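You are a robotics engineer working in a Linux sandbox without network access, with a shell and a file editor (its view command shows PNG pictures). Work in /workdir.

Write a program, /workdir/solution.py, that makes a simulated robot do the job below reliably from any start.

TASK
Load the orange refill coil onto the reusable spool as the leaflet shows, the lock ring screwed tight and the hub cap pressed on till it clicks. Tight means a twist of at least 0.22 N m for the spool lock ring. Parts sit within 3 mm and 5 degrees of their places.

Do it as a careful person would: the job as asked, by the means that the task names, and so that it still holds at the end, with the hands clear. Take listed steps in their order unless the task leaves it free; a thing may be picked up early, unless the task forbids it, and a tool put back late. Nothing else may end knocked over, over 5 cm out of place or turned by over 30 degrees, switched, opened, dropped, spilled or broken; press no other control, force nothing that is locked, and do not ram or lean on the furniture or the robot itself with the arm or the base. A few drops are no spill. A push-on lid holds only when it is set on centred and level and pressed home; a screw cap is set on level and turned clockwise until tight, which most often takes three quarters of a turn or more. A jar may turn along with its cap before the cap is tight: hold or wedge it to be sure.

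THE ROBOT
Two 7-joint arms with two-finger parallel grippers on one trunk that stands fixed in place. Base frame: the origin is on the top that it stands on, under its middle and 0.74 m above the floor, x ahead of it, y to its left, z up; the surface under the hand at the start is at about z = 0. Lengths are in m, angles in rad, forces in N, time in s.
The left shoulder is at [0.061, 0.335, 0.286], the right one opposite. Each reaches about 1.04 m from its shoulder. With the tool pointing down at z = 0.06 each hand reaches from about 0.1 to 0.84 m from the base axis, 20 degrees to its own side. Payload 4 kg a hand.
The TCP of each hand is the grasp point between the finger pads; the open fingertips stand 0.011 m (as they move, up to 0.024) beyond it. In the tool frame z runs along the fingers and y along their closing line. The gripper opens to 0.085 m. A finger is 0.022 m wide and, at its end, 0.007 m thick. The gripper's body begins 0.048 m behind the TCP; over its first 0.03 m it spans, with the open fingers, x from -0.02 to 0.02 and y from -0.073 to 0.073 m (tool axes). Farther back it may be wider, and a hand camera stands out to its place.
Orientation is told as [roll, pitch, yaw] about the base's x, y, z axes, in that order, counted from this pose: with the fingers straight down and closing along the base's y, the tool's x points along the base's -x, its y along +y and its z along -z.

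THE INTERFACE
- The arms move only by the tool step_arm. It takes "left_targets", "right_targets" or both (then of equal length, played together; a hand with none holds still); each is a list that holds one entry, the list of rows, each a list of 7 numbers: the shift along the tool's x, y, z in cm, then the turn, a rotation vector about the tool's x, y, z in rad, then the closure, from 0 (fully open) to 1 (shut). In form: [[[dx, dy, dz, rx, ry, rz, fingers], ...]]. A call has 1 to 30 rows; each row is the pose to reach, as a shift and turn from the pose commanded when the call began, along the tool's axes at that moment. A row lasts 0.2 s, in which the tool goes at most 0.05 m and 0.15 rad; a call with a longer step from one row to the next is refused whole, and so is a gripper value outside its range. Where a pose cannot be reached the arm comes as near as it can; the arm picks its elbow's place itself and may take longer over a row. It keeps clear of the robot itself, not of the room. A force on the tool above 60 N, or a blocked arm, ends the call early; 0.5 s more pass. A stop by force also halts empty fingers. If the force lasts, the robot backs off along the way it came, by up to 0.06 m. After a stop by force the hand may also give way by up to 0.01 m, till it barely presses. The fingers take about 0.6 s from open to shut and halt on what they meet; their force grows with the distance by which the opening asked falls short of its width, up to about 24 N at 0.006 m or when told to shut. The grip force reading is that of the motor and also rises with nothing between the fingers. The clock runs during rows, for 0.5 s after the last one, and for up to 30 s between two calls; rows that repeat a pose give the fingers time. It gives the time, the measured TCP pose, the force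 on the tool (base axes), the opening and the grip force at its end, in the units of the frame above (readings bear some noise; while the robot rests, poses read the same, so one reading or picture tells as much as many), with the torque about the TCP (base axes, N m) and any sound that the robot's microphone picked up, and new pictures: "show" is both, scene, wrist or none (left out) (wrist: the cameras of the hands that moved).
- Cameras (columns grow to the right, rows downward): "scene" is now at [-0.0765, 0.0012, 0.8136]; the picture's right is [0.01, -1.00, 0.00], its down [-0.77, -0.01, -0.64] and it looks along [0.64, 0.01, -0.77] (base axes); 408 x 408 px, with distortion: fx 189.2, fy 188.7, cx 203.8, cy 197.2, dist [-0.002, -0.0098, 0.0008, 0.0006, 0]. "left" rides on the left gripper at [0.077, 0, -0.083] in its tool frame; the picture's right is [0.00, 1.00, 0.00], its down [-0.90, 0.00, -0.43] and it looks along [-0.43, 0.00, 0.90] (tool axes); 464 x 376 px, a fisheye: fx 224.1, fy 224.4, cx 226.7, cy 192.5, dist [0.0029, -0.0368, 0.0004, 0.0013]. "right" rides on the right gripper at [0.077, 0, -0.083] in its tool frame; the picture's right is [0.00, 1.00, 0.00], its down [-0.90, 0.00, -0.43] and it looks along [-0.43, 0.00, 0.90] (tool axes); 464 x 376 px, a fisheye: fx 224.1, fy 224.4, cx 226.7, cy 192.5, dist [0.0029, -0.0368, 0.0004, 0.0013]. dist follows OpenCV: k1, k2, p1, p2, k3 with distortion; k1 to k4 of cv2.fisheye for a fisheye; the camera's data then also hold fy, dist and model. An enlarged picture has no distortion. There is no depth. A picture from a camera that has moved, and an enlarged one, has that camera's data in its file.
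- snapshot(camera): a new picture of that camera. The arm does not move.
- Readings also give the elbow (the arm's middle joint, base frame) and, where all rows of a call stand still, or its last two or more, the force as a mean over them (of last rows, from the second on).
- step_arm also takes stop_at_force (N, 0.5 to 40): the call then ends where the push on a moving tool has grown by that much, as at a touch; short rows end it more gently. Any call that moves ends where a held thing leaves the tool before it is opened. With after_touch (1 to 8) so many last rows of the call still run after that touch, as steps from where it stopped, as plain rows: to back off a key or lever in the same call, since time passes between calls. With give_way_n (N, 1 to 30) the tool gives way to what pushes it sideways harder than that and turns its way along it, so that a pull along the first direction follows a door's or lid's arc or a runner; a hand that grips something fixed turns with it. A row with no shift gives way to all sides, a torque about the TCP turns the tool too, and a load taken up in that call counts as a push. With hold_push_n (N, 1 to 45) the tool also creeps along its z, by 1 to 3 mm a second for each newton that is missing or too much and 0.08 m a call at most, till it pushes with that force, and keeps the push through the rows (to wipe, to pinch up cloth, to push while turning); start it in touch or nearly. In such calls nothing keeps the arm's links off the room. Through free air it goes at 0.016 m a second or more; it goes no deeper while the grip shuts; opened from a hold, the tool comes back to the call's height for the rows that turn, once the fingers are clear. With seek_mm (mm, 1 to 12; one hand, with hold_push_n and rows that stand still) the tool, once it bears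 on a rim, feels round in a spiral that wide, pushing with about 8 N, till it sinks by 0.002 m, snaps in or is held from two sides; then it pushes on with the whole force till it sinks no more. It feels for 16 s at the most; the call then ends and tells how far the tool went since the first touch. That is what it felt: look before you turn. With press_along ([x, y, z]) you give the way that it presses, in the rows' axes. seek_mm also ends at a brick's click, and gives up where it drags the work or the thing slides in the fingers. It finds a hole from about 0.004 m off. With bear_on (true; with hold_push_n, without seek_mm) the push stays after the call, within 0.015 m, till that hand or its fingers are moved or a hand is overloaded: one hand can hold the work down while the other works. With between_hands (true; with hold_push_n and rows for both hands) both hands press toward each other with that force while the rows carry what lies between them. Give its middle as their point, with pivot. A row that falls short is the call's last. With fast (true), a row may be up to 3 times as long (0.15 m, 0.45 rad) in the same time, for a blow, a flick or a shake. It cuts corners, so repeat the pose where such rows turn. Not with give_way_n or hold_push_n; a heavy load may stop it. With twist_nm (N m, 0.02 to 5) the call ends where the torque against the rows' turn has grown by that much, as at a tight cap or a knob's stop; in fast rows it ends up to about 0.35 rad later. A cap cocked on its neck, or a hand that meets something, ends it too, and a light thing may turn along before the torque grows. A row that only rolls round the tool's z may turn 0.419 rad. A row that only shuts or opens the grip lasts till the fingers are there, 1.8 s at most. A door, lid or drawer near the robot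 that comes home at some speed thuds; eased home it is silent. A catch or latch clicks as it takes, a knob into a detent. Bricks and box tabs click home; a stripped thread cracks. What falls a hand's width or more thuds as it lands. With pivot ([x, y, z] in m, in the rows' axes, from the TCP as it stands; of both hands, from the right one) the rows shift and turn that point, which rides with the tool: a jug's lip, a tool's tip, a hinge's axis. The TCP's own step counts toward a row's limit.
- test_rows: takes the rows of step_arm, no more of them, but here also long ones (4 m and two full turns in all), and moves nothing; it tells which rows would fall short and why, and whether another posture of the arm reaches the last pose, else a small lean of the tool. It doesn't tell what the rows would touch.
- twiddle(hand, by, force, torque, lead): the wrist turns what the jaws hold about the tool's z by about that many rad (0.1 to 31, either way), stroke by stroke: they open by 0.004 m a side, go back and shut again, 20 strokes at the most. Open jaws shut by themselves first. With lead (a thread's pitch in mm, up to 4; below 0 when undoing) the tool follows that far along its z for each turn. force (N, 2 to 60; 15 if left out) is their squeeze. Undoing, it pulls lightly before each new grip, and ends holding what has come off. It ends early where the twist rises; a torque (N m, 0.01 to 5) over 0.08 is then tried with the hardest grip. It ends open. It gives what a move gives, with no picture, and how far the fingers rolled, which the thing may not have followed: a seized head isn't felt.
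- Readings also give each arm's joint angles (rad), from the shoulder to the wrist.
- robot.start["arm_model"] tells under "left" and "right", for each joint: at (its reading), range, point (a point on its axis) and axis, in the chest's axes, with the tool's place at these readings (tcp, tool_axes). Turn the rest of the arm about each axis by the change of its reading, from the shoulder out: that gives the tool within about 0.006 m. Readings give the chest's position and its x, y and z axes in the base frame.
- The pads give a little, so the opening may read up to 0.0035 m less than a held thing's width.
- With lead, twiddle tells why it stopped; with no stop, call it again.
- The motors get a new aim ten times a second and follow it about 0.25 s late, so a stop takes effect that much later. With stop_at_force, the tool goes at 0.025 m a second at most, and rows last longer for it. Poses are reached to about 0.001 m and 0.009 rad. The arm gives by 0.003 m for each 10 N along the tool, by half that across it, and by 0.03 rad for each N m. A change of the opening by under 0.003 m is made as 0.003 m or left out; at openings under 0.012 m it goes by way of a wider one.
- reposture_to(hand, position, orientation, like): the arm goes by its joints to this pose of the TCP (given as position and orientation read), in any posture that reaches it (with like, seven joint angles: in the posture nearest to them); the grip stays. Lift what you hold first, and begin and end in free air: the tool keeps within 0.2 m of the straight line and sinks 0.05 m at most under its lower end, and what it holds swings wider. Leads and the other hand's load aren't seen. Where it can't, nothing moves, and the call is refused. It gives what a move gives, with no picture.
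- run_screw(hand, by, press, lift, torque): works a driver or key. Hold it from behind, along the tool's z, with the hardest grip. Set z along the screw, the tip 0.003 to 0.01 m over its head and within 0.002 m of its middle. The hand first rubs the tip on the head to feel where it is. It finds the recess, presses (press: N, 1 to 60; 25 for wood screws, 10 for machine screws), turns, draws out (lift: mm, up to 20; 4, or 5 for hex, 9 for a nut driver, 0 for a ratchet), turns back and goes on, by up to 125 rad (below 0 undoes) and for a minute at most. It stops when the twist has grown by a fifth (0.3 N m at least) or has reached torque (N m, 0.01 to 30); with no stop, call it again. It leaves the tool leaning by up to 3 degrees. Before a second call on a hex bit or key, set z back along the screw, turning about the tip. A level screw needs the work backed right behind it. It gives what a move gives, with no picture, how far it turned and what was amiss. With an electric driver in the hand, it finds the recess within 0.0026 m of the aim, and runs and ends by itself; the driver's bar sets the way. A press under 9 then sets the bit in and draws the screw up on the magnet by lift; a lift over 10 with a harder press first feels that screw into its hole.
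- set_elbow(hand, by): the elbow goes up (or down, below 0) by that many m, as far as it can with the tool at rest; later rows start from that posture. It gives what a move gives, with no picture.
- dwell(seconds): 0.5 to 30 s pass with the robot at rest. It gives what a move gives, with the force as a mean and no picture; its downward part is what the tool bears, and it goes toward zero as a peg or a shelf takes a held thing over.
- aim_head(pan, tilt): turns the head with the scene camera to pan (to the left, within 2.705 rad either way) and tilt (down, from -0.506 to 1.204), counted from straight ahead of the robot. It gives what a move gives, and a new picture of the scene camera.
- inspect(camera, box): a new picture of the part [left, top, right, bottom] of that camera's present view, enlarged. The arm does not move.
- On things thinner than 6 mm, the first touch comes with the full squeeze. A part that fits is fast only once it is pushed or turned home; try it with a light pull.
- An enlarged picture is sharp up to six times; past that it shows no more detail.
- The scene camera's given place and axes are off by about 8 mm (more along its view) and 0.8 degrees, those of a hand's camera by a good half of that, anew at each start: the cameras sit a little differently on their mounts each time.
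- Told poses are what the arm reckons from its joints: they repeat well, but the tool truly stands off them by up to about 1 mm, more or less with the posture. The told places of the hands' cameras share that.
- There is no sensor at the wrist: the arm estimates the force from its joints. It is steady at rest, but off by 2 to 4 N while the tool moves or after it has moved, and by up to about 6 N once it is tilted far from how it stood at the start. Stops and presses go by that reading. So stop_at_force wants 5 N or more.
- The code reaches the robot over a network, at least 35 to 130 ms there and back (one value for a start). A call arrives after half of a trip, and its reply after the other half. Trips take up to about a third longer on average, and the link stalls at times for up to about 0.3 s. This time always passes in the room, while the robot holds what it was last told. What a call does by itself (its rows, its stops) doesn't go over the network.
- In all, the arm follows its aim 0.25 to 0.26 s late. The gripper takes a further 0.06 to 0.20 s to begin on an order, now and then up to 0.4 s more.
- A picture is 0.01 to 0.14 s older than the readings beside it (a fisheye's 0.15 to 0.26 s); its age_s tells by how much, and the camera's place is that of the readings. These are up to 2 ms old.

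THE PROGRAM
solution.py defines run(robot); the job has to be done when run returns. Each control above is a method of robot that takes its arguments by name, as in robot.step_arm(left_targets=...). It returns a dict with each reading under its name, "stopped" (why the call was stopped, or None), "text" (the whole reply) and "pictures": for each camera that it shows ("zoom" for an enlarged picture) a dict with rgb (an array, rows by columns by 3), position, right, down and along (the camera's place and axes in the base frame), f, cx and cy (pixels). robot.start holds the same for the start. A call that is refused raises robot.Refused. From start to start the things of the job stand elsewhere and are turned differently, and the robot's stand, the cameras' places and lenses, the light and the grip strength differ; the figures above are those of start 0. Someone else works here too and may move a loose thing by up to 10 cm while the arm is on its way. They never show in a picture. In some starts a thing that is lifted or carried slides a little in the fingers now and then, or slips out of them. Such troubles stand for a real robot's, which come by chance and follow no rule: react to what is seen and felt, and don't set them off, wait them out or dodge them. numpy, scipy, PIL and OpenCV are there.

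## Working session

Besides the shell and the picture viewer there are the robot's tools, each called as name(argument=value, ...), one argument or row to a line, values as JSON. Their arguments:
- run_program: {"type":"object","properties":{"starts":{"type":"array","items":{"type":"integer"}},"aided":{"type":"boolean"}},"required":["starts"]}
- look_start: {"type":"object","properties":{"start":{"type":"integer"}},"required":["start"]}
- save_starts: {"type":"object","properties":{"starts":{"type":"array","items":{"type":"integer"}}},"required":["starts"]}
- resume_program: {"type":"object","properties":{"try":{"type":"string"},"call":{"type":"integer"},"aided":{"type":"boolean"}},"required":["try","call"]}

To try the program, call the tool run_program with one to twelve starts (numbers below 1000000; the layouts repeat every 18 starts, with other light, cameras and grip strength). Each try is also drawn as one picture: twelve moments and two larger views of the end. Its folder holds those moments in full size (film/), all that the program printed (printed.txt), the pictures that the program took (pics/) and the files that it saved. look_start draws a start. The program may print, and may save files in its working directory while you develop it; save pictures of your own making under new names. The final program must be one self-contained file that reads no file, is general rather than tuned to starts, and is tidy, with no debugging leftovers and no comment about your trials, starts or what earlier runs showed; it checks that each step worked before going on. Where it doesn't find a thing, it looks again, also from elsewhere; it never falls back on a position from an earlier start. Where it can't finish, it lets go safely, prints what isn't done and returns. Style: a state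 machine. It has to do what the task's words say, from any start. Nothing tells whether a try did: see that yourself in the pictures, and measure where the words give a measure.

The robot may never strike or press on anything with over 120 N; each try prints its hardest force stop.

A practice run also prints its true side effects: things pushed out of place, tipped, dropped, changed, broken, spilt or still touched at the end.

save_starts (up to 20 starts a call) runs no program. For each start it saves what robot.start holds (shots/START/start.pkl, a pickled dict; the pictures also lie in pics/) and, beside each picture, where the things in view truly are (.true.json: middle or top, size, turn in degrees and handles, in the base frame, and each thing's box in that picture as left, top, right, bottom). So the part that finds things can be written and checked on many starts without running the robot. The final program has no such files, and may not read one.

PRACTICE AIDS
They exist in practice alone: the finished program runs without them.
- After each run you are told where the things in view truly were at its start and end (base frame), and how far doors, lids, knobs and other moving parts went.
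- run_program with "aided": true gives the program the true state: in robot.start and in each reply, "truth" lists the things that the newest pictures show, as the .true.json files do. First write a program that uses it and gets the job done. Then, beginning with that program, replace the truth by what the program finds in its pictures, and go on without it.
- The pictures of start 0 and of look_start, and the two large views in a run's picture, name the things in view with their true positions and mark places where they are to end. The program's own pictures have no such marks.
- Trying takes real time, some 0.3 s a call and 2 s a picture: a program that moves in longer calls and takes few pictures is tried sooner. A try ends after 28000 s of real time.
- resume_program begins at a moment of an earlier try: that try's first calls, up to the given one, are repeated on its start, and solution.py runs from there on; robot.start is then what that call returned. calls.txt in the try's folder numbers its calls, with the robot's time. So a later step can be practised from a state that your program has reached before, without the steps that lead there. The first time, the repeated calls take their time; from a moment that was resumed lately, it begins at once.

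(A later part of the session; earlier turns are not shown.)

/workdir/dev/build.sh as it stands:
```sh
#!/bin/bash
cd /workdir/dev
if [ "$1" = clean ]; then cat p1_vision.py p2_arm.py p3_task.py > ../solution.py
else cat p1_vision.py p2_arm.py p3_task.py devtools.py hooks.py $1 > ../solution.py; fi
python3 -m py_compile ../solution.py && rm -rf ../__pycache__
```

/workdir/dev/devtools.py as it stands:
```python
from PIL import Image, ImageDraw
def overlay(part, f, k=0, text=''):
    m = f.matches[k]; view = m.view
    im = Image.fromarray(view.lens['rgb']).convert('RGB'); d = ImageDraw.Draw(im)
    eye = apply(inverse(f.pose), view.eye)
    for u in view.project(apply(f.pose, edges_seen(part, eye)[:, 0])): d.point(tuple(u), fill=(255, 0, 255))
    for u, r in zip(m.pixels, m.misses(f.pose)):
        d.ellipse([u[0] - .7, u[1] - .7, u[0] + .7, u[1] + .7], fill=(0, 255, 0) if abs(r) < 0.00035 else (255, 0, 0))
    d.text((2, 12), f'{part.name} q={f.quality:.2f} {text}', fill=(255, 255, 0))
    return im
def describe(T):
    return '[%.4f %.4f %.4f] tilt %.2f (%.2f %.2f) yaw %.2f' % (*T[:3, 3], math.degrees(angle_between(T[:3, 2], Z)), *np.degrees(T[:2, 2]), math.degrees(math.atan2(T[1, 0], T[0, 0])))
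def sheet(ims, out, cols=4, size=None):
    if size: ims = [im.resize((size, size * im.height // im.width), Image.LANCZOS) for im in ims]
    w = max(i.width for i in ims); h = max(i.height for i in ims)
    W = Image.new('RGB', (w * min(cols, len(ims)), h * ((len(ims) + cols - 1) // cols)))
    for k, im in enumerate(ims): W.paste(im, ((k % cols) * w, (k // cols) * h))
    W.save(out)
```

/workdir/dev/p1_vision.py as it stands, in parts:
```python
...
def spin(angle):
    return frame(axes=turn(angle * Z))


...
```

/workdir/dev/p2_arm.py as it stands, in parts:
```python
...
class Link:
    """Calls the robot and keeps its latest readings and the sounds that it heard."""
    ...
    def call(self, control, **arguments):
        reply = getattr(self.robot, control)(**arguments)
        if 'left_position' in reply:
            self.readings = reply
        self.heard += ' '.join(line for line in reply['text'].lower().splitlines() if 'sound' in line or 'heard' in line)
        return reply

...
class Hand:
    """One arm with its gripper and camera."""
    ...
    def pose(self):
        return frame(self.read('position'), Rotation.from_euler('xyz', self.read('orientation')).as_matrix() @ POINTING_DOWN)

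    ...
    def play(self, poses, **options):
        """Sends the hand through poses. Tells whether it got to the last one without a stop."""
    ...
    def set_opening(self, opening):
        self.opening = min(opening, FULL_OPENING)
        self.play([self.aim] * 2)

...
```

```bash
cd /workdir; cat > dev/lg.sh <<'E'
#!/bin/bash
# compact log: lg.sh run from to
sed -E 's/ q3 .* ez [0-9.]+//; s/step_ //; s/; the commanded pose[^]]*//; s/\((left|right) hand\)//; s/the force on the tool changed by as much as was asked/FORCE/; s/stop_at_force/saf/' /workdir/runs/$1/printed.txt | awk -v a=${2:-0} -v b=${3:-99999} '$1 ~ /^[0-9]+$/ {n=$1} n>=a && n<=b' | cut -c1-230
E
chmod +x dev/lg.sh; dev/lg.sh 009_start6 36 162 | grep -v overview
```

```text
  37 r t=59.9 [0.4819, 0.0626, 0.1502] [-0.007, -0.002, -2.466] F [-0.5, 2.9, -6.2] T [-0.28, -0.11, -0.03] w 0.0264  
    TRUE filament refill coil [0.51, 0.03, 0.116] yaw -150.0 tilt 0 [0.094, 0.138]
# held refill coil [0.5094 0.0300 0.0941] tilt 0.35 (-0.19 -0.29) yaw 119.76 q 0.76 [3]
#    grip change [-0.0001 0.0000 -0.0004] tilt 0.35 (0.15 0.32) yaw 0.11
  39 r t=61.0 [0.4821, 0.0625, 0.1515] [-0.003, -0.007, -2.466] F [-1.0, 1.0, -4.3] T [0.04, -0.09, -0.09] w 0.0264  
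  40 r t=61.9 [0.4825, 0.0627, 0.1503] [-0.007, -0.007, -2.466] F [-0.8, 0.8, -3.8] T [0.09, -0.05, 0.03] w 0.0264  
  41 r t=62.9 [0.4824, 0.0628, 0.1519] [-0.007, -0.007, -2.466] F [-1.0, 0.7, -4.4] T [0.07, -0.13, 0.07] w 0.0264  
  42 r t=63.8 [0.4824, 0.063, 0.1505] [-0.003, -0.012, -2.466] F [0.1, -0.2, -4.2] T [0.13, 0.04, 0.09] w 0.0264  
  43 r t=67.1 [0.482, 0.0638, 0.1146] [-0.003, -0.012, -2.466] F [-0.7, 0.1, -5.3] T [0.27, -0.07, -0.04] w 0.0264 {'saf': 12} 
  44 r t=68.3 [0.4821, 0.063, 0.1107] [-0.003, -0.012, -2.466] F [-2.2, 0.6, -5.6] T [0.15, -0.28, 0.09] w 0.0264 {'saf': 12} 
  45 r t=69.4 [0.4821, 0.0633, 0.1076] [-0.003, -0.012, -2.466] F [-0.3, 0.2, -2.9] T [0.23, -0.04, 0.01] w 0.0264 {'saf': 12} 
  46 r t=70.6 [0.4823, 0.0637, 0.1045] [-0.003, -0.012, -2.466] F [-1.5, 0.0, -2.9] T [0.24, -0.29, 0.11] w 0.0264 {'saf': 12} 
  47 r t=71.7 [0.4822, 0.0638, 0.1019] [-0.001, -0.012, -2.466] F [-0.8, 0.3, -4.2] T [0.16, -0.2, 0.13] w 0.0264 {'saf': 12} 
  48 r t=72.8 [0.4823, 0.0641, 0.1014] [0.002, -0.01, -2.464] F [-2.3, 2.8, 1.0] T [-0.07, -0.43, 0.15] w 0.0264 {'saf': 12} 
  49 r t=74.0 [0.4817, 0.0644, 0.1004] [0.01, -0.009, -2.467] F [-2.8, 1.8, 5.7] T [-0.22, -0.4, 0.06] w 0.0264 {'saf': 12} 
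  50 r t=75.1 [0.4817, 0.0645, 0.1002] [0.01, -0.009, -2.468] F [-3.9, 0.5, 9.6] T [-0.27, -0.36, 0.05] w 0.0264 {'saf': 12} 
    TRUE filament refill coil [0.51, 0.031, 0.067] yaw -150.0 tilt 1 [0.044, 0.09]
# held refill coil [0.5095 0.0310 0.0448] tilt 0.81 (-0.47 0.67) yaw 119.73 q 0.76 [4]
#    grip change [0.0001 -0.0001 0.0000] tilt 0.06 (-0.06 0.01) yaw 0.08
  52 r t=77.6 [0.4811, 0.0662, 0.0958] [-0.002, -0.007, -2.464] F [-3.1, 4.3, 2.5] T [-0.27, -0.23, 0.01] w 0.0296  
  53 r t=79.1 [0.4825, 0.0628, 0.1523] [-0.002, -0.01, -2.466] F [-0.4, -0.3, -1.8] T [-0.01, -0.28, -0.13] w 0.0301  
  54 r t=80.3 [0.5114, 0.0283, 0.1722] [-0.012, -0.004, -2.464] F [-0.8, 0.0, -1.2] T [0.07, -0.28, -0.02] w 0.0851  
  55 r t=81.2 [0.5101, 0.0303, 0.1797] [0.0, 0.002, -2.473] F [-0.8, 1.2, -1.5] T [-0.05, -0.24, -0.03] w 0.0851  
    TRUE filament refill coil [0.51, 0.029, 0.034] yaw -149.0 tilt 0 [0.013, 0.055]
# spool spool body [0.5103 0.0297 0.0090] tilt 0.00 (0.00 0.00) yaw -0.21 q 1.00 [5]
# seated refill coil [0.5110 0.0303 0.0137] tilt 1.16 (-1.15 -0.17) yaw 121.08 q 0.72 [6]
#    off seat [-0.0003 -0.0012 0.0007] tilt 1.16 (0.42 1.08) yaw 1.29
  57 l t=82.6 [0.4197, 0.4397, 0.2996] [0.002, 0.0, -2.977] F [-0.2, -0.4, -0.1] T [0.01, -0.03, -0.05] w 0.0851  
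  58 r t=86.6 [0.42, -0.4407, 0.2987] [0.0, 0.002, -2.473] F [-1.1, 0.2, -1.9] T [0.06, -0.33, -0.03] w 0.0851  
  59 r t=87.5 [0.4199, -0.4402, 0.2995] [0.0, 0.002, -2.465] F [-0.6, 0.2, -0.7] T [0.03, -0.17, 0.0] w 0.0851  
  62 l t=91.3 [0.6434, 0.1798, 0.1596] [0.002, 0.0, -2.977] F [0.0, 0.3, -0.9] T [-0.16, 0.13, 0.02] w 0.0851  
    TRUE spool top flange [0.644, 0.182, 0.016] yaw -88.0 tilt 0 [0.009, 0.023]
# found top flange [0.6435 0.1824 0.0089] tilt 0.11 (0.10 0.04) yaw 1.90 q 0.84 [7]
# grip 0.0022 0.0468 0.0054 0.7619 0.7251
  65 l t=93.3 [0.644, 0.1825, 0.0743] [0.004, -0.005, -3.02] F [-0.5, 1.1, -1.2] T [-0.31, 0.04, -0.01] w 0.0723  
    TRUE spool top flange [0.644, 0.182, 0.016] yaw -88.0 tilt 0 [0.009, 0.023]
# again top flange [0.6439 0.1819 0.0088] tilt 0.17 (-0.17 0.04) yaw 1.77 q 0.83 [8]
  67 l t=95.7 [0.6438, 0.1816, 0.0337] [0.003, 0.003, -3.021] F [-0.4, -0.3, 1.3] T [0.04, 0.03, -0.02] w 0.0723 {'saf': 10} 
  68 l t=97.5 [0.6438, 0.1818, 0.034] [0.003, 0.003, -3.021] F [-0.4, -0.3, 1.4] T [0.06, 0.02, 0.03] w 0.0557  
  69 l t=98.9 [0.6437, 0.1817, 0.0544] [0.003, 0.003, -3.021] F [-1.1, -0.9, -2.5] T [0.13, -0.07, 0.19] w 0.0557  
    TRUE spool top flange [0.644, 0.182, 0.036] yaw -88.0 tilt 0 [0.029, 0.043]
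# held top flange [0.6437 0.1815 0.0291] tilt 0.25 (-0.23 -0.10) yaw 1.75 q 0.80 [9]
#    grip change [-0.0000 -0.0002 -0.0001] tilt 0.15 (-0.06 -0.14) yaw -0.02
  71 l t=102.3 [0.5099, 0.0301, 0.12] [0.009, 0.0, -3.051] F [0.5, -0.9, -0.3] T [0.19, 0.21, -0.01] w 0.0557  
    TRUE spool top flange [0.51, 0.03, 0.102] yaw -90.0 tilt 0 [0.094, 0.109]
# held top flange [0.5098 0.0298 0.0947] tilt 0.34 (-0.18 0.29) yaw 0.01 q 0.74 [10]
#    grip change [-0.0000 0.0000 0.0000] tilt 0.09 (-0.09 0.03) yaw -0.02
  73 l t=103.3 [0.5101, 0.0301, 0.1202] [0.009, 0.0, -3.051] F [0.5, -0.7, -0.3] T [0.15, 0.22, -0.02] w 0.0557  
  74 l t=104.3 [0.5107, 0.0298, 0.1199] [-0.002, -0.009, -3.061] F [0.5, 0.2, -0.1] T [-0.13, 0.08, 0.18] w 0.0557  
  75 l t=105.2 [0.5105, 0.0297, 0.1207] [0.0, 0.0, -3.051] F [0.4, -0.8, -1.2] T [-0.09, 0.02, 0.03] w 0.0557  
  76 l t=106.1 [0.5103, 0.0302, 0.1202] [0.009, 0.0, -3.051] F [1.0, 0.6, -1.0] T [-0.13, 0.17, 0.0] w 0.0557  
  77 l t=107.9 [0.5099, 0.0295, 0.1003] [0.009, 0.0, -3.051] F [-0.2, 0.2, 0.7] T [-0.1, 0.13, 0.04] w 0.0557 {'saf': 10} 
  78 l t=109.4 [0.5102, 0.0293, 0.0882] [0.009, 0.0, -3.051] F [0.8, 0.5, -0.1] T [-0.2, 0.04, -0.06] w 0.0557 {'saf': 10} 
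  79 l t=110.6 [0.51, 0.0294, 0.0817] [0.009, -0.002, -3.051] F [-0.4, -0.9, -0.6] T [0.18, -0.03, -0.07] w 0.0557 {'saf': 10} 
  80 l t=111.5 [0.5104, 0.0293, 0.0806] [0.005, 0.0, -3.051] F [-1.2, 0.5, 2.6] T [0.0, -0.06, -0.13] w 0.0557 {'saf': 10} 
  81 l t=112.8 [0.5103, 0.0296, 0.0793] [0.005, 0.0, -3.06] F [0.0, -0.1, -0.3] T [0.0, -0.02, -0.11] w 0.0675  
  82 l t=114.8 [0.5101, 0.0297, 0.1602] [0.007, 0.002, -3.06] F [0.0, 1.2, -0.2] T [-0.07, -0.09, 0.12] w 0.0675  
  83 l t=115.7 [0.5105, 0.0299, 0.1801] [0.007, 0.002, -3.06] F [-1.4, -1.1, -1.3] T [0.21, -0.12, -0.13] w 0.0851  
    TRUE spool top flange [0.511, 0.029, 0.063] yaw -90.0 tilt 0 [0.056, 0.07]
# spool spool body [0.5104 0.0287 0.0090] tilt 0.00 (-0.00 0.00) yaw -0.21 q 0.99 [11]
# seated top flange [0.5106 0.0289 0.0558] tilt 0.15 (-0.14 0.05) yaw -0.54 q 0.75 [12]
#    off seat [0.0003 -0.0008 0.0008] tilt 0.15 (-0.14 0.05) yaw -0.33
  85 l t=119.6 [0.4202, 0.4407, 0.2984] [0.007, 0.002, -3.06] F [-1.2, -0.4, -1.3] T [0.08, -0.2, -0.05] w 0.0851  
  86 l t=120.5 [0.4203, 0.4403, 0.2993] [-0.003, 0.002, -3.051] F [-0.4, 0.1, -1.5] T [0.1, -0.08, -0.02] w 0.0851  
  87 r t=121.9 [0.4198, -0.44, 0.2994] [0.0, 0.002, -2.463] F [-0.7, 0.2, -1.7] T [0.0, -0.18, -0.06] w 0.0851  
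  90 l t=125.3 [0.491, 0.1493, 0.1587] [-0.003, 0.002, -3.051] F [0.1, 1.0, -1.5] T [-0.18, -0.03, -0.2] w 0.0851  
  91 l t=126.2 [0.49, 0.1495, 0.1601] [-0.002, 0.002, -3.051] F [0.5, -0.2, -1.0] T [-0.01, 0.19, -0.1] w 0.0851  
    TRUE spool lock ring [0.487, 0.147, 0.015] yaw -6.0 tilt 0 [0.009, 0.021]
# found lock ring [0.4874 0.1470 0.0112] tilt 0.21 (-0.20 0.05) yaw -0.06 q 1.00 [13]
# grip 0.0262 0.0233 0.0041 -0.1448 2.4
  94 l t=129.5 [0.4874, 0.1471, 0.0738] [-0.003, 0.0, 2.354] F [-0.5, -0.5, -1.2] T [-0.01, 0.15, 0.15] w 0.0723  
    TRUE spool lock ring [0.487, 0.147, 0.015] yaw -6.0 tilt 0 [0.009, 0.021]
# again lock ring [0.4868 0.1470 0.0101] tilt 0.31 (-0.28 0.13) yaw -0.23 q 0.91 [14]
  96 l t=132.0 [0.4864, 0.147, 0.0323] [-0.003, 0.0, 2.354] F [-0.4, 0.1, 1.3] T [0.12, 0.15, -0.08] w 0.0723 {'saf': 10} 
  97 l t=133.8 [0.4868, 0.1477, 0.0323] [0.001, 0.005, 2.353] F [0.4, -0.8, 0.6] T [0.18, 0.08, -0.03] w 0.0557  
  98 l t=135.1 [0.4867, 0.1476, 0.0518] [0.001, 0.007, 2.353] F [-0.4, -0.1, -1.6] T [-0.05, 0.02, 0.01] w 0.0557  
    TRUE spool lock ring [0.487, 0.147, 0.034] yaw -6.0 tilt 0 [0.028, 0.041]
# held lock ring [0.4873 0.1468 0.0296] tilt 0.04 (-0.03 -0.01) yaw -0.50 q 0.92 [15]
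#    grip change [0.0005 -0.0000 0.0000] tilt 0.40 (0.33 -0.22) yaw -0.26
  100 l t=140.0 [0.5092, 0.0338, 0.1229] [-0.002, 0.005, -1.518] F [-1.3, 1.3, -0.8] T [-0.24, -0.2, 0.17] w 0.0557  
  101 l t=141.1 [0.5104, 0.0276, 0.1172] [-0.002, 0.007, -1.382] F [0.7, 0.2, -0.9] T [0.0, 0.26, 0.06] w 0.0557  
    TRUE spool lock ring [0.51, 0.028, 0.1] yaw 140.0 tilt 0 [0.094, 0.106]
# held lock ring [0.5103 0.0285 0.0949] tilt 0.19 (0.13 0.14) yaw 145.33 q 0.84 [16]
#    grip change [-0.0001 0.0000 -0.0001] tilt 0.13 (0.12 -0.05) yaw -0.18
  103 l t=142.1 [0.5104, 0.0276, 0.1174] [-0.002, 0.005, -1.373] F [0.4, 0.2, -1.3] T [-0.11, 0.24, 0.07] w 0.0557  
  104 l t=145.0 [0.5104, 0.0285, 0.1006] [0.0, 0.007, -1.373] F [-0.5, -0.7, 0.3] T [0.04, 0.0, 0.07] w 0.0557 {'saf': 8} ["stopped in row 12 : FORCE]
  105 dwell l t=146.1 [0.5104, 0.0285, 0.1006] [0.0, 0.007, -1.373] F [-0.4, -0.7, 0.1] T [0.02, 0.0, 0.05] w 0.0557 {'seconds': 0.5} 
  105 dwell r t=146.1 [0.4199, -0.4401, 0.2995] [0.0, 0.002, -2.465] F [-0.6, -0.2, -2.0] T [0.07, -0.18, -0.04] w 0.0851 {'seconds': 0.5} 
    TRUE spool lock ring [0.51, 0.029, 0.083] yaw 141.0 tilt 0 [0.077, 0.089]
# held lock ring [0.5107 0.0290 0.0766] tilt 1.24 (-0.43 -1.16) yaw 146.35 q 0.81 [17]
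#    grip change [-0.0004 0.0001 -0.0016] tilt 1.35 (-0.34 1.31) yaw 0.51
  107 l t=147.7 [0.5102, 0.0285, 0.1004] [-0.002, 0.005, -1.974] F [-2.8, 1.0, 4.8] T [-0.04, -0.27, -0.04] w 0.0557 {'twist_nm': 0.4, 'hold_push_n': 6} 
# ring z 0.0074
  108 l t=149.2 [0.5102, 0.0287, 0.1001] [-0.003, -0.002, -2.571] F [-2.5, 3.6, 5.4] T [-0.26, 0.02, 0.03] w 0.0557 {'twist_nm': 0.4, 'hold_push_n': 6} 
# ring z 0.0071
  109 l t=150.8 [0.5102, 0.029, 0.0998] [-0.003, -0.002, 3.109] F [-1.3, 2.6, 5.4] T [0.1, 0.07, 0.1] w 0.0557 {'twist_nm': 0.4, 'hold_push_n': 6} 
# ring z 0.0068
  110 l t=152.3 [0.5103, 0.0291, 0.0996] [-0.005, -0.007, 2.513] F [-0.7, 3.2, 5.8] T [-0.13, 0.24, 0.02] w 0.0557 {'twist_nm': 0.4, 'hold_push_n': 6} 
# ring z 0.0066
  111 l t=153.9 [0.5105, 0.0292, 0.0993] [-0.002, -0.011, 1.911] F [-1.3, 2.1, 4.7] T [0.12, -0.07, -0.03] w 0.0557 {'twist_nm': 0.4, 'hold_push_n': 6} 
# ring z 0.0063
  112 l t=155.4 [0.5106, 0.029, 0.099] [0.0, -0.011, 1.309] F [-3.3, 4.2, 6.5] T [-0.06, -0.24, -0.19] w 0.0557 {'twist_nm': 0.4, 'hold_push_n': 6} 
# ring z 0.006
  113 l t=157.7 [0.5107, 0.0289, 0.0987] [0.0, -0.009, 0.711] F [-1.9, 3.9, 5.1] T [-0.25, -0.08, -0.15] w 0.0557 {'twist_nm': 0.4, 'hold_push_n': 6} 
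# ring z 0.0057
  114 l t=159.7 [0.511, 0.0287, 0.0985] [0.003, 0.002, 0.112] F [-0.9, 3.5, 5.8] T [-0.4, 0.07, 0.05] w 0.0557 {'twist_nm': 0.4, 'hold_push_n': 6} 
# ring z 0.0055
  115 dwell l t=160.7 [0.5111, 0.0287, 0.0984] [0.003, 0.004, 0.112] F [-1.0, 3.5, 6.1] T [-0.38, 0.09, 0.03] w 0.0557 {'seconds': 0.5} 
  115 dwell r t=160.7 [0.4198, -0.44, 0.2995] [0.0, 0.002, -2.463] F [-0.6, 0.1, -1.9] T [0.05, -0.18, -0.04] w 0.0851 {'seconds': 0.5} 
  116 l t=162.3 [0.5111, 0.0288, 0.0984] [0.001, 0.004, 0.112] F [0.2, 0.4, -0.4] T [-0.12, 0.1, -0.02] w 0.0675  
  117 l t=164.0 [0.5107, 0.0278, 0.1556] [0.007, 0.004, 0.107] F [-1.2, 1.2, -1.8] T [-0.22, -0.09, -0.02] w 0.0675  
  118 l t=165.0 [0.5103, 0.0277, 0.1759] [0.007, 0.002, 0.107] F [-1.3, 0.6, -1.7] T [-0.08, -0.18, 0.04] w 0.0851  
  119 l t=165.9 [0.5099, 0.0287, 0.1796] [-0.002, 0.004, 0.115] F [0.8, 0.2, -0.6] T [-0.09, 0.22, -0.06] w 0.0851  
    TRUE spool lock ring [0.511, 0.029, 0.081] yaw -134.0 tilt 0 [0.075, 0.087]
# spool spool body [0.5107 0.0288 0.0090] tilt 0.00 (-0.00 0.00) yaw -0.21 q 1.00 [18]
# seated lock ring [0.5103 0.0287 0.0761] tilt 0.15 (-0.04 -0.14) yaw 145.75 q 0.83 [19]
#    off seat [0.0001 0.0000 0.0071] tilt 0.15 (-0.05 0.14) yaw 0.00
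  121 l t=169.7 [0.4191, 0.4405, 0.2997] [-0.003, 0.0, 0.998] F [-1.0, 0.0, 0.3] T [0.17, -0.1, -0.12] w 0.0851  
  122 r t=171.1 [0.4198, -0.4401, 0.2994] [0.0, 0.002, -2.465] F [-0.7, -0.1, -1.8] T [0.07, -0.21, -0.03] w 0.0851  
  125 r t=174.1 [0.5319, -0.2641, 0.1599] [0.0, 0.002, -2.465] F [-0.6, 1.2, -1.2] T [-0.22, -0.08, 0.03] w 0.0851  
    TRUE desiccant capsule [0.534, -0.268, 0.035] yaw 63.0 tilt 0 [0.009, 0.061]
# found desiccant capsule [0.5342 -0.2679 0.0086] tilt 0.05 (-0.03 -0.05) yaw -0.16 q 1.00 [20]
# grip 0.0007 0.0694 0.0376 0.0538 0.0538
  128 r t=176.1 [0.5331, -0.2669, 0.1101] [0.0, 0.002, -2.447] F [-1.3, 0.6, -2.0] T [-0.26, -0.37, 0.01] w 0.0464  
  129 r t=177.0 [0.5342, -0.2676, 0.1102] [0.0, 0.002, -2.438] F [-1.6, 0.0, -1.4] T [0.09, -0.36, 0.05] w 0.0464  
    TRUE desiccant capsule [0.534, -0.268, 0.035] yaw 63.0 tilt 0 [0.009, 0.061]
# again desiccant capsule [0.5341 -0.2677 0.0086] tilt 0.11 (-0.08 -0.07) yaw 0.04 q 1.00 [21]
  131 r t=179.5 [0.5335, -0.268, 0.0706] [0.0, 0.002, -2.438] F [-1.1, -0.2, -1.2] T [0.07, -0.21, -0.04] w 0.0464 {'saf': 10} 
  132 r t=180.8 [0.5336, -0.2679, 0.0709] [-0.002, 0.002, -2.438] F [-1.1, -0.3, -0.4] T [0.1, -0.19, -0.03] w 0.0301  
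  133 r t=182.2 [0.5345, -0.2682, 0.0905] [0.0, 0.002, -2.438] F [-0.8, 1.4, -2.2] T [-0.14, -0.2, 0.12] w 0.0301  
    TRUE desiccant capsule [0.535, -0.268, 0.055] yaw 63.0 tilt 0 [0.029, 0.081]
# held desiccant capsule [0.5349 -0.2684 0.0279] tilt 2.20 (-1.77 -1.31) yaw -0.04 q 0.84 [22]
#    grip change [-0.0002 -0.0003 -0.0003] tilt 2.09 (-1.61 -1.32) yaw -0.08
  135 r t=186.2 [0.5105, 0.0299, 0.1578] [-0.004, -0.031, -2.433] F [0.1, 2.1, -2.0] T [-0.23, -0.07, 0.1] w 0.0301  
  136 r t=187.1 [0.5127, 0.0304, 0.1577] [-0.002, -0.044, -2.442] F [-0.7, 0.9, -2.0] T [-0.18, -0.08, 0.04] w 0.0301  
    TRUE desiccant capsule [0.512, 0.029, 0.122] yaw 63.0 tilt 3 [0.095, 0.149]
# held desiccant capsule [0.5105 0.0282 0.0938] tilt 0.92 (-0.39 -0.83) yaw -0.35 q 0.83 [23]
#    grip change [-0.0004 -0.0002 -0.0014] tilt 1.34 (-0.70 -1.14) yaw -0.10
  138 r t=188.1 [0.5136, 0.0319, 0.1592] [0.005, -0.061, -2.442] F [-2.6, 0.0, -0.9] T [0.06, -0.43, -0.07] w 0.0301  
  139 r t=189.1 [0.5137, 0.0319, 0.1595] [0.005, -0.061, -2.442] F [-2.6, 0.0, -1.0] T [0.06, -0.44, -0.07] w 0.0301  
  140 r t=190.0 [0.5136, 0.0317, 0.1582] [0.005, -0.063, -2.435] F [-0.4, 0.8, -1.8] T [-0.05, -0.1, 0.06] w 0.0301  
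  141 r t=191.0 [0.513, 0.032, 0.1585] [0.005, -0.049, -2.443] F [-0.7, 0.3, -0.7] T [0.06, -0.15, 0.1] w 0.0301  
  142 r t=194.1 [0.5121, 0.0307, 0.1147] [0.006, -0.054, -2.442] F [-4.4, -2.6, 1.1] T [-0.11, -0.36, 0.16] w 0.0301 {'saf': 10} 
  143 r t=195.7 [0.512, 0.0308, 0.1144] [0.006, -0.054, -2.442] F [-2.0, 0.5, 0.0] T [-0.03, -0.44, 0.13] w 0.0424  
  144 r t=197.2 [0.5123, 0.0323, 0.16] [0.006, -0.054, -2.442] F [-0.6, 1.1, -3.5] T [-0.07, -0.04, 0.14] w 0.0424  
  145 r t=198.6 [0.5103, 0.0289, 0.1799] [-0.005, 0.004, -2.442] F [-2.2, 2.1, -1.7] T [-0.31, -0.32, -0.02] w 0.0848  
    TRUE desiccant capsule [0.51, 0.029, 0.068] yaw 66.0 tilt 0 [0.042, 0.094]
# spool spool body [0.5105 0.0293 0.0090] tilt 0.00 (-0.00 0.00) yaw -0.21 q 1.00 [24]
# seated desiccant capsule [0.5104 0.0278 0.0429] tilt 1.67 (0.27 1.65) yaw -0.44 q 0.92 [25]
#    off seat [-0.0003 -0.0010 -0.0001] tilt 1.67 (0.26 1.65) yaw -0.29
  147 l t=200.1 [0.4191, 0.4404, 0.2996] [-0.001, 0.0, 0.998] F [-0.8, -0.2, 0.0] T [0.17, -0.09, -0.14] w 0.0851  
  148 r t=204.1 [0.419, -0.4401, 0.2987] [0.002, 0.003, -2.44] F [-1.1, 1.9, -2.8] T [-0.18, -0.15, -0.02] w 0.0848  
  149 r t=205.1 [0.4202, -0.4399, 0.2992] [0.002, 0.002, -2.44] F [-1.0, 0.7, -1.0] T [-0.02, -0.13, -0.07] w 0.0848  
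  152 r t=207.4 [0.4816, -0.3583, 0.1594] [-0.002, 0.002, -2.44] F [-1.6, 1.0, -0.8] T [-0.08, -0.21, 0.08] w 0.0848  
    TRUE spool hub cap [0.477, -0.359, 0.018] yaw 171.0 tilt 0 [0.009, 0.027]
# found hub cap [0.4771 -0.3590 0.0082] tilt 0.87 (0.78 0.39) yaw -0.16 q 0.98 [26]
# grip 0.0002 1.0 0.0041 0.0538 0.0538
  155 r t=209.3 [0.4775, -0.3579, 0.0747] [-0.006, -0.016, -2.447] F [-1.1, 1.2, -2.4] T [-0.2, -0.15, 0.07] w 0.0589  
    TRUE spool hub cap [0.477, -0.359, 0.018] yaw 171.0 tilt 0 [0.009, 0.027]
# again hub cap [0.4777 -0.3588 0.0087] tilt 2.12 (-1.52 -1.48) yaw -0.36 q 0.99 [27]
  157 r t=211.7 [0.4765, -0.359, 0.0351] [-0.007, 0.038, -2.445] F [0.6, 1.0, -1.9] T [-0.21, 0.15, 0.09] w 0.0589 {'saf': 10} 
  158 r t=213.5 [0.4766, -0.3589, 0.0354] [-0.007, 0.038, -2.445] F [0.6, 1.2, -1.7] T [-0.21, 0.17, 0.09] w 0.0429  
  159 r t=214.9 [0.4765, -0.3588, 0.0556] [-0.007, 0.038, -2.445] F [1.2, -0.1, -2.4] T [0.19, 0.12, 0.11] w 0.0429  
    TRUE spool hub cap [0.477, -0.359, 0.038] yaw 171.0 tilt 1 [0.029, 0.047]
# held hub cap [0.4769 -0.3582 0.0288] tilt 0.82 (0.05 -0.82) yaw -0.42 q 0.85 [28]
#    grip change [-0.0007 0.0004 -0.0001] tilt 1.70 (1.56 0.68) yaw -0.10
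  161 r t=219.7 [0.5096, 0.0301, 0.1301] [0.002, 0.031, -2.437] F [-0.6, 2.2, -1.4] T [-0.4, -0.18, 0.12] w 0.0429  
  162 r t=220.4 [0.5096, 0.0299, 0.1306] [0.002, 0.033, -2.437] F [-0.5, 2.3, -1.2] T [-0.41, -0.16, 0.12] w 0.0429  
```

View /workdir/runs/009_start6/fits.png

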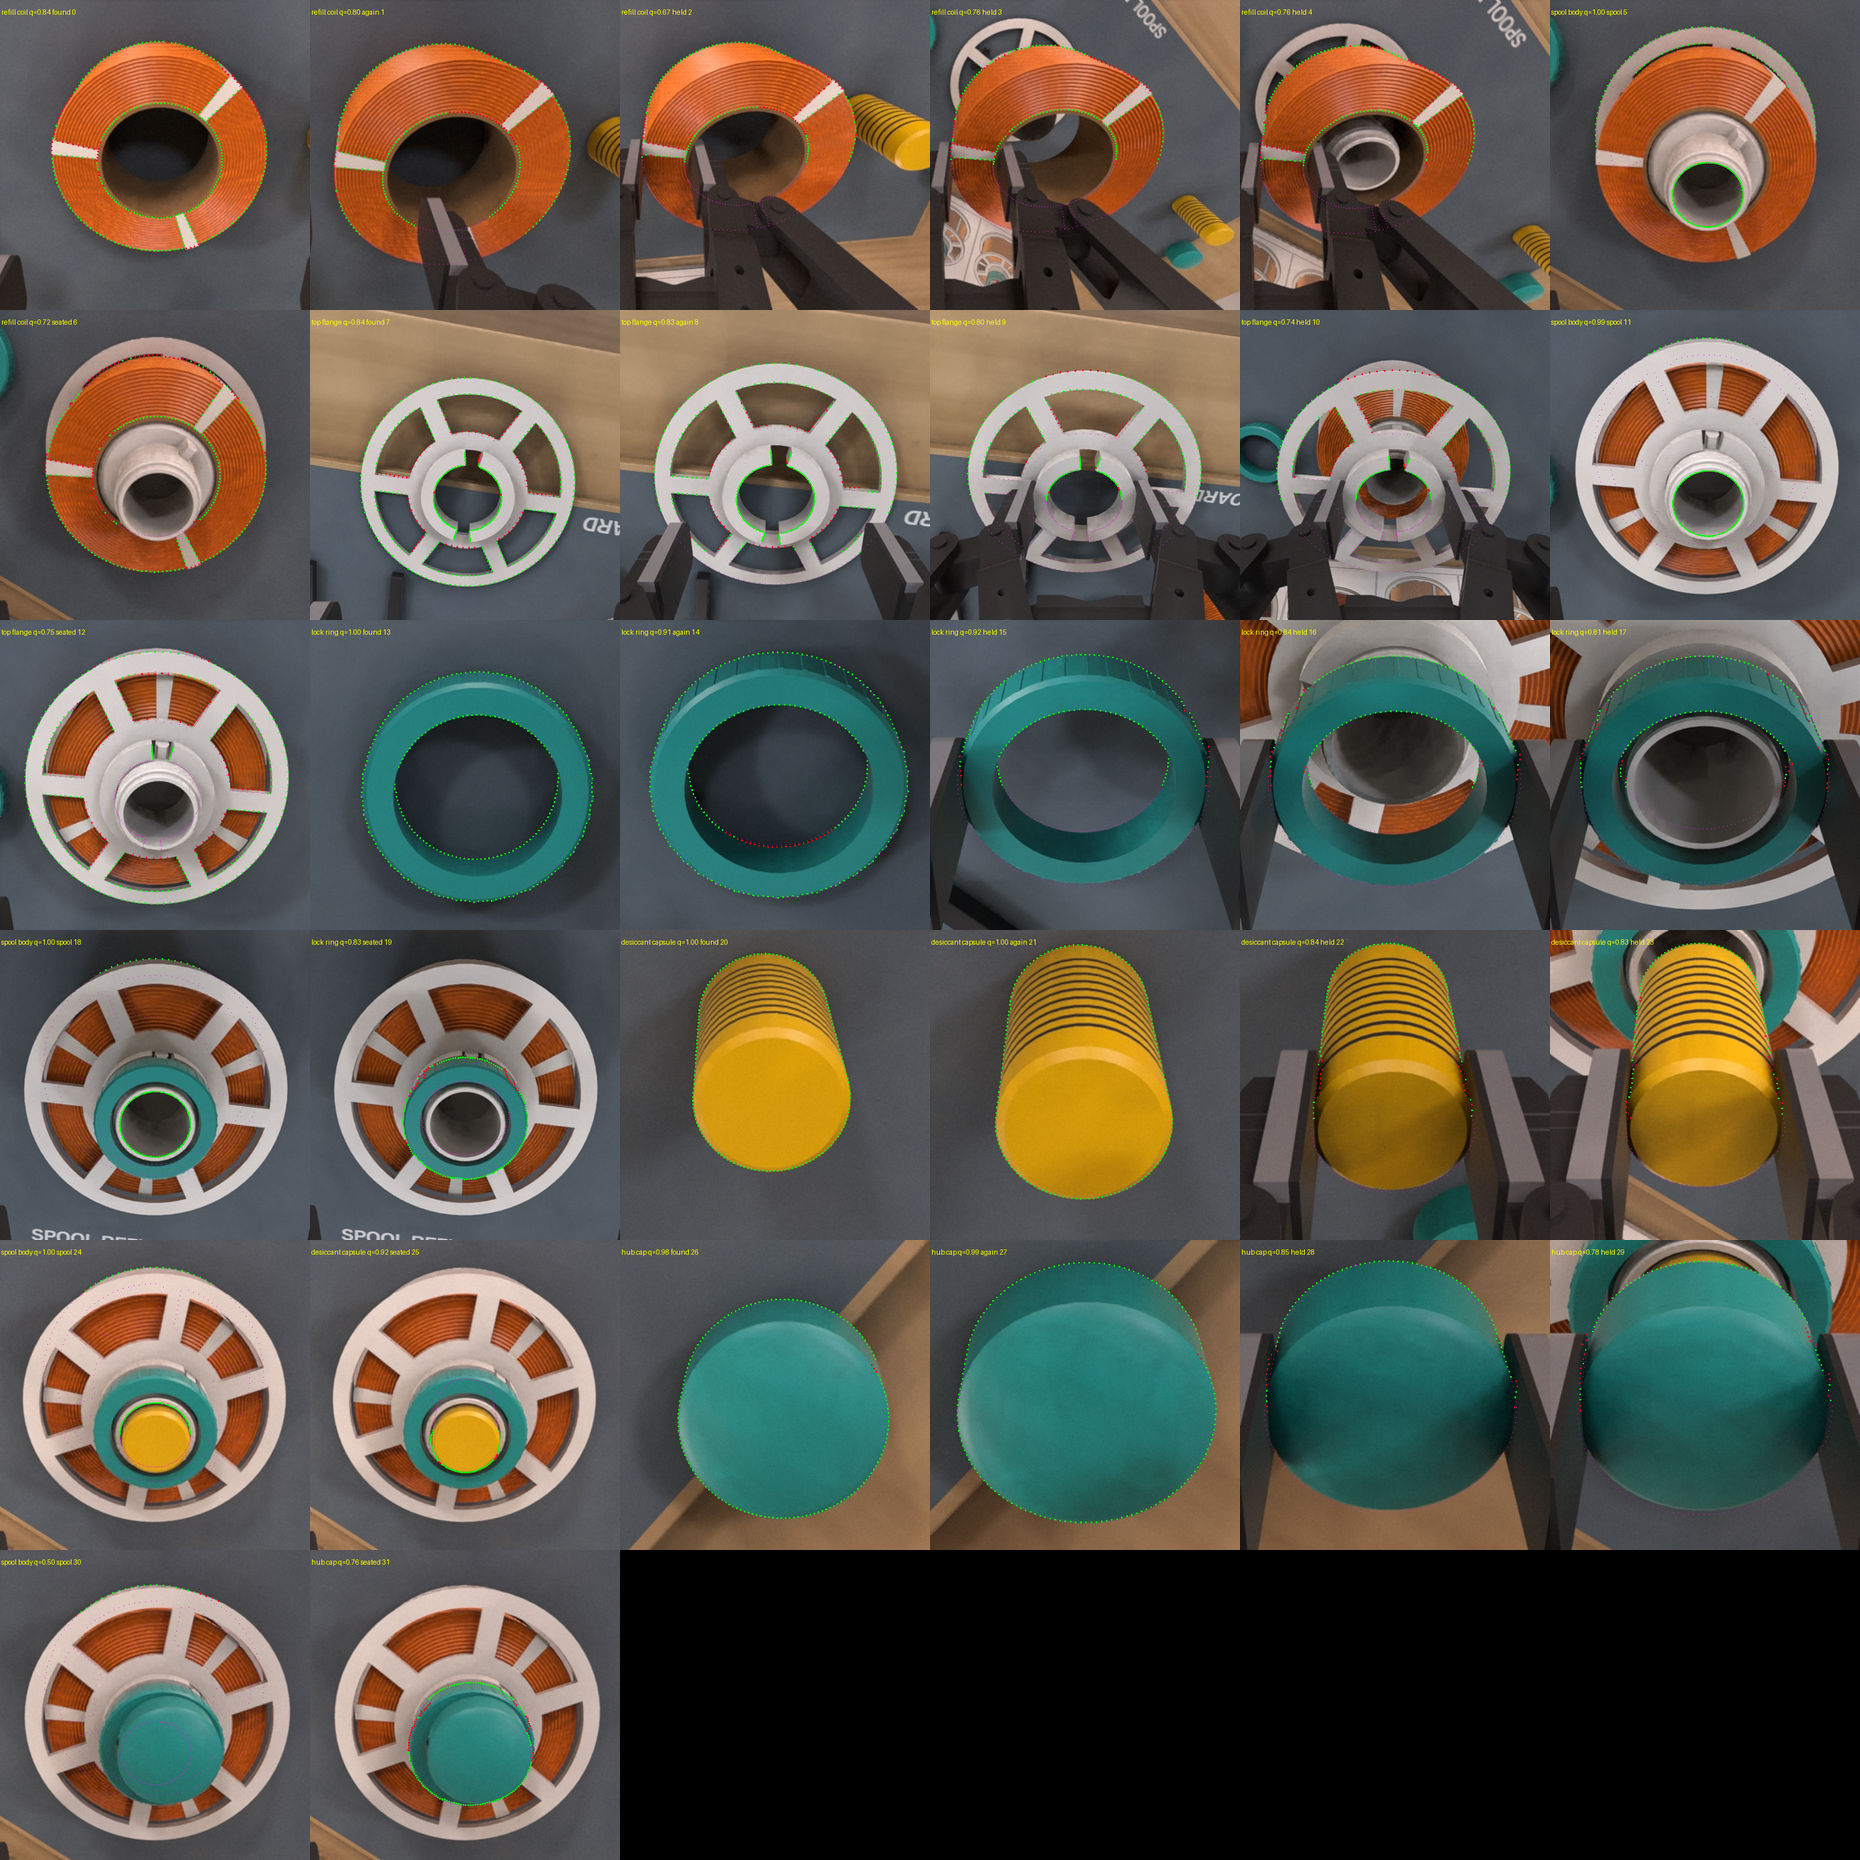

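```bash
cd /workdir/dev; grep -n "dwell" ../runs/009_start6/calls.txt; cat > xlib.py <<'E'
def boot(robot):
    link = Link(robot)
    pics = {h: link.call('snapshot', camera=h)['pictures'][h] for h in ('left', 'right')}
    link.call('dwell', seconds=0.5)
    link.readings = {**link.readings, 'pictures': pics}
    return link, Hand(link, 'left'), Hand(link, 'right')
def truth(link, *names):
    for t in link.robot.snapshot(camera='scene')['truth']:
        if any(n in t['name'] for n in names): print('    TRUE', {k: v for k, v in t.items() if k not in ('box', 'size')})
E
cat xlib.py > x2.py; cat >> x2.py <<'E'
def run(robot):
    link, h, r = boot(robot)
    h.opening = 0
    truth(link, 'ring', 'body')
    for k in range(3):
        rep = link.call('twiddle', hand='left', by=25, lead=2.5, torque=0.35, force=15)
        print(rep['text']); print({k: v for k, v in rep.items() if not k.startswith(('left_', 'right_', 'text', 'truth'))})
        truth(link, 'ring', 'body')
        if rep['stopped'] or 'stop' in rep['text']: break
    h.aim = h.pose
    h.set_opening(0)
    link.call('dwell', seconds=0.5)
    for k in range(30):
        h.play([h.aim @ spin(0.01), h.aim @ spin(0.02), h.aim @ spin(0.02), h.aim @ spin(0.02)])
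        if k % 5 == 4: truth(link, 'ring', 'body')
E
./build.sh x2.py
```

```text
105:105 146.1 s dwell
115:115 160.7 s dwell
```

resume_program(
  try="009_start6",
  call=105,
  aided=true,
)

```text
start 6: the program ran to its end; ended at 280 s after 46 calls; force stops 0; side effects: sp ring is still touched; picture: runs/010_start6/film.png
truly, at the start (base frame, m): filament refill coil middle [0.549, -0.162, 0.03], turned 161.0 degrees; spool top flange middle [0.644, 0.182, 0.016], turned -88.0 degrees; desiccant capsule middle [0.534, -0.268, 0.035], turned 63.0 degrees; spool lock ring middle [0.487, 0.147, 0.015], turned -6.0 degrees; spool hub cap middle [0.477, -0.359, 0.018], turned 171.0 degrees; spool refill leaflet middle [0.245, 0.03, 0.133], turned 90.0 degrees; reusable spool body middle [0.51, 0.03, 0.048], turned 90.0 degrees; spool refill board middle [0.51, 0.03, 0.009], turned 90.0 degrees
truly, at the end (base frame, m): filament refill coil middle [0.51, 0.029, 0.034], turned -150.0 degrees; spool top flange middle [0.51, 0.029, 0.063], turned -93.0 degrees; desiccant capsule middle [0.534, -0.268, 0.035], turned 63.0 degrees; spool lock ring middle [0.51, 0.029, 0.076], turned 128.0 degrees; spool hub cap middle [0.477, -0.359, 0.018], turned 171.0 degrees; reusable spool body middle [0.51, 0.029, 0.048], turned 89.0 degrees; spool refill board middle [0.51, 0.03, 0.009], turned 90.0 degrees; spool refill leaflet middle [0.245, 0.03, 0.133], turned 90.0 degrees
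q3 -0.1 q7 0.2 ez 0.59  
  26 step_ l t=264.6 [0.5097, 0.0293, 0.0955] [-0.003, -0.002, 2.281] F [-2.7, -0.4, -0.3] T [0.02, 0.16, 0.69] w 0.056 q3 -0.1 q7 0.2 ez 0.59  
  27 step_ l t=266.0 [0.5098, 0.0291, 0.0955] [-0.004, 0.0, 2.26] F [-0.6, -1.1, -0.8] T [0.15, -0.17, 0.48] w 0.056 q3 -0.1 q7 0.2 ez 0.59  
    TRUE {'name': 'spool lock ring', 'centre': [0.51, 0.029, 0.076], 'yaw': 128.0, 'tilt': 0, 'foot_top_z': [0.07, 0.082]}
    TRUE {'name': 'reusable spool body', 'centre': [0.51, 0.029, 0.048], 'yaw': 89.0, 'tilt': 0, 'foot_top_z': [0.009, 0.087]}
  28 step_ l t=267.4 [0.5097, 0.0293, 0.0955] [-0.006, 0.0, 2.241] F [-0.4, 0.2, -0.4] T [-0.04, 0.13, 0.64] w 0.056 q3 -0.2 q7 0.2 ez 0.59  
  29 step_ l t=268.7 [0.5097, 0.0293, 0.0955] [-0.005, 0.002, 2.217] F [-0.5, 0.0, -0.7] T [0.02, 0.0, 0.73] w 0.056 q3 -0.2 q7 0.2 ez 0.59  
  30 step_ l t=270.1 [0.5096, 0.0294, 0.0955] [-0.005, 0.002, 2.197] F [-0.9, 0.7, -0.9] T [0.11, -0.21, 0.47] w 0.056 q3 -0.2 q7 0.2 ez 0.59  
  31 step_ l t=271.4 [0.5097, 0.0294, 0.0955] [-0.004, -0.002, 2.171] F [-0.5, 0.4, -0.4] T [0.03, 0.04, 0.0] w 0.056 q3 -0.2 q7 0.3 ez 0.59  
  32 step_ l t=272.7 [0.5097, 0.0294, 0.0956] [-0.003, -0.002, 2.15] F [0.4, 1.2, -0.3] T [-0.26, 0.25, 0.29] w 0.0557 q3 -0.2 q7 0.3 ez 0.59  
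    TRUE {'name': 'spool lock ring', 'centre': [0.51, 0.029, 0.076], 'yaw': 128.0, 'tilt': 0, 'foot_top_z': [0.07, 0.082]}
    TRUE {'name': 'reusable spool body', 'centre': [0.51, 0.029, 0.048], 'yaw': 89.0, 'tilt': 0, 'foot_top_z': [0.009, 0.087]}
  33 step_ l t=274.1 [0.5096, 0.0295, 0.0956] [-0.005, 0.0, 2.133] F [-0.4, 0.7, -0.5] T [-0.09, 0.04, -0.03] w 0.0557 q3 -0.2 q7 0.3 ez 0.59  
  34 step_ l t=275.4 [0.5096, 0.0295, 0.0956] [-0.005, 0.0, 2.114] F [-0.4, 0.1, -0.6] T [-0.03, -0.04, 0.55] w 0.0557 q3 -0.2 q7 0.3 ez 0.59  
  35 step_ l t=276.8 [0.5096, 0.0296, 0.0956] [-0.003, -0.004, 2.094] F [-1.7, -0.4, -0.3] T [0.05, -0.03, 0.66] w 0.0557 q3 -0.2 q7 0.3 ez 0.59  
  36 step_ l t=278.1 [0.5096, 0.0296, 0.0956] [-0.004, 0.0, 2.079] F [-1.5, -0.4, -0.7] T [0.08, -0.2, 0.58] w 0.0557 q3 -0.2 q7 0.3 ez 0.59  
  37 step_ l t=279.5 [0.5096, 0.0297, 0.0956] [-0.003, 0.002, 2.06] F [-1.9, -0.3, -0.7] T [0.07, -0.21, 0.19] w 0.0557 q3 -0.2 q7 0.4 ez 0.59  
    TRUE {'name': 'spool lock ring', 'centre': [0.51, 0.029, 0.076], 'yaw': 128.0, 'tilt': 0, 'foot_top_z': [0.07, 0.082]}
    TRUE {'name': 'reusable spool body', 'centre': [0.51, 0.029, 0.048], 'yaw': 89.0, 'tilt': 0, 'foot_top_z': [0.009, 0.087]}
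```

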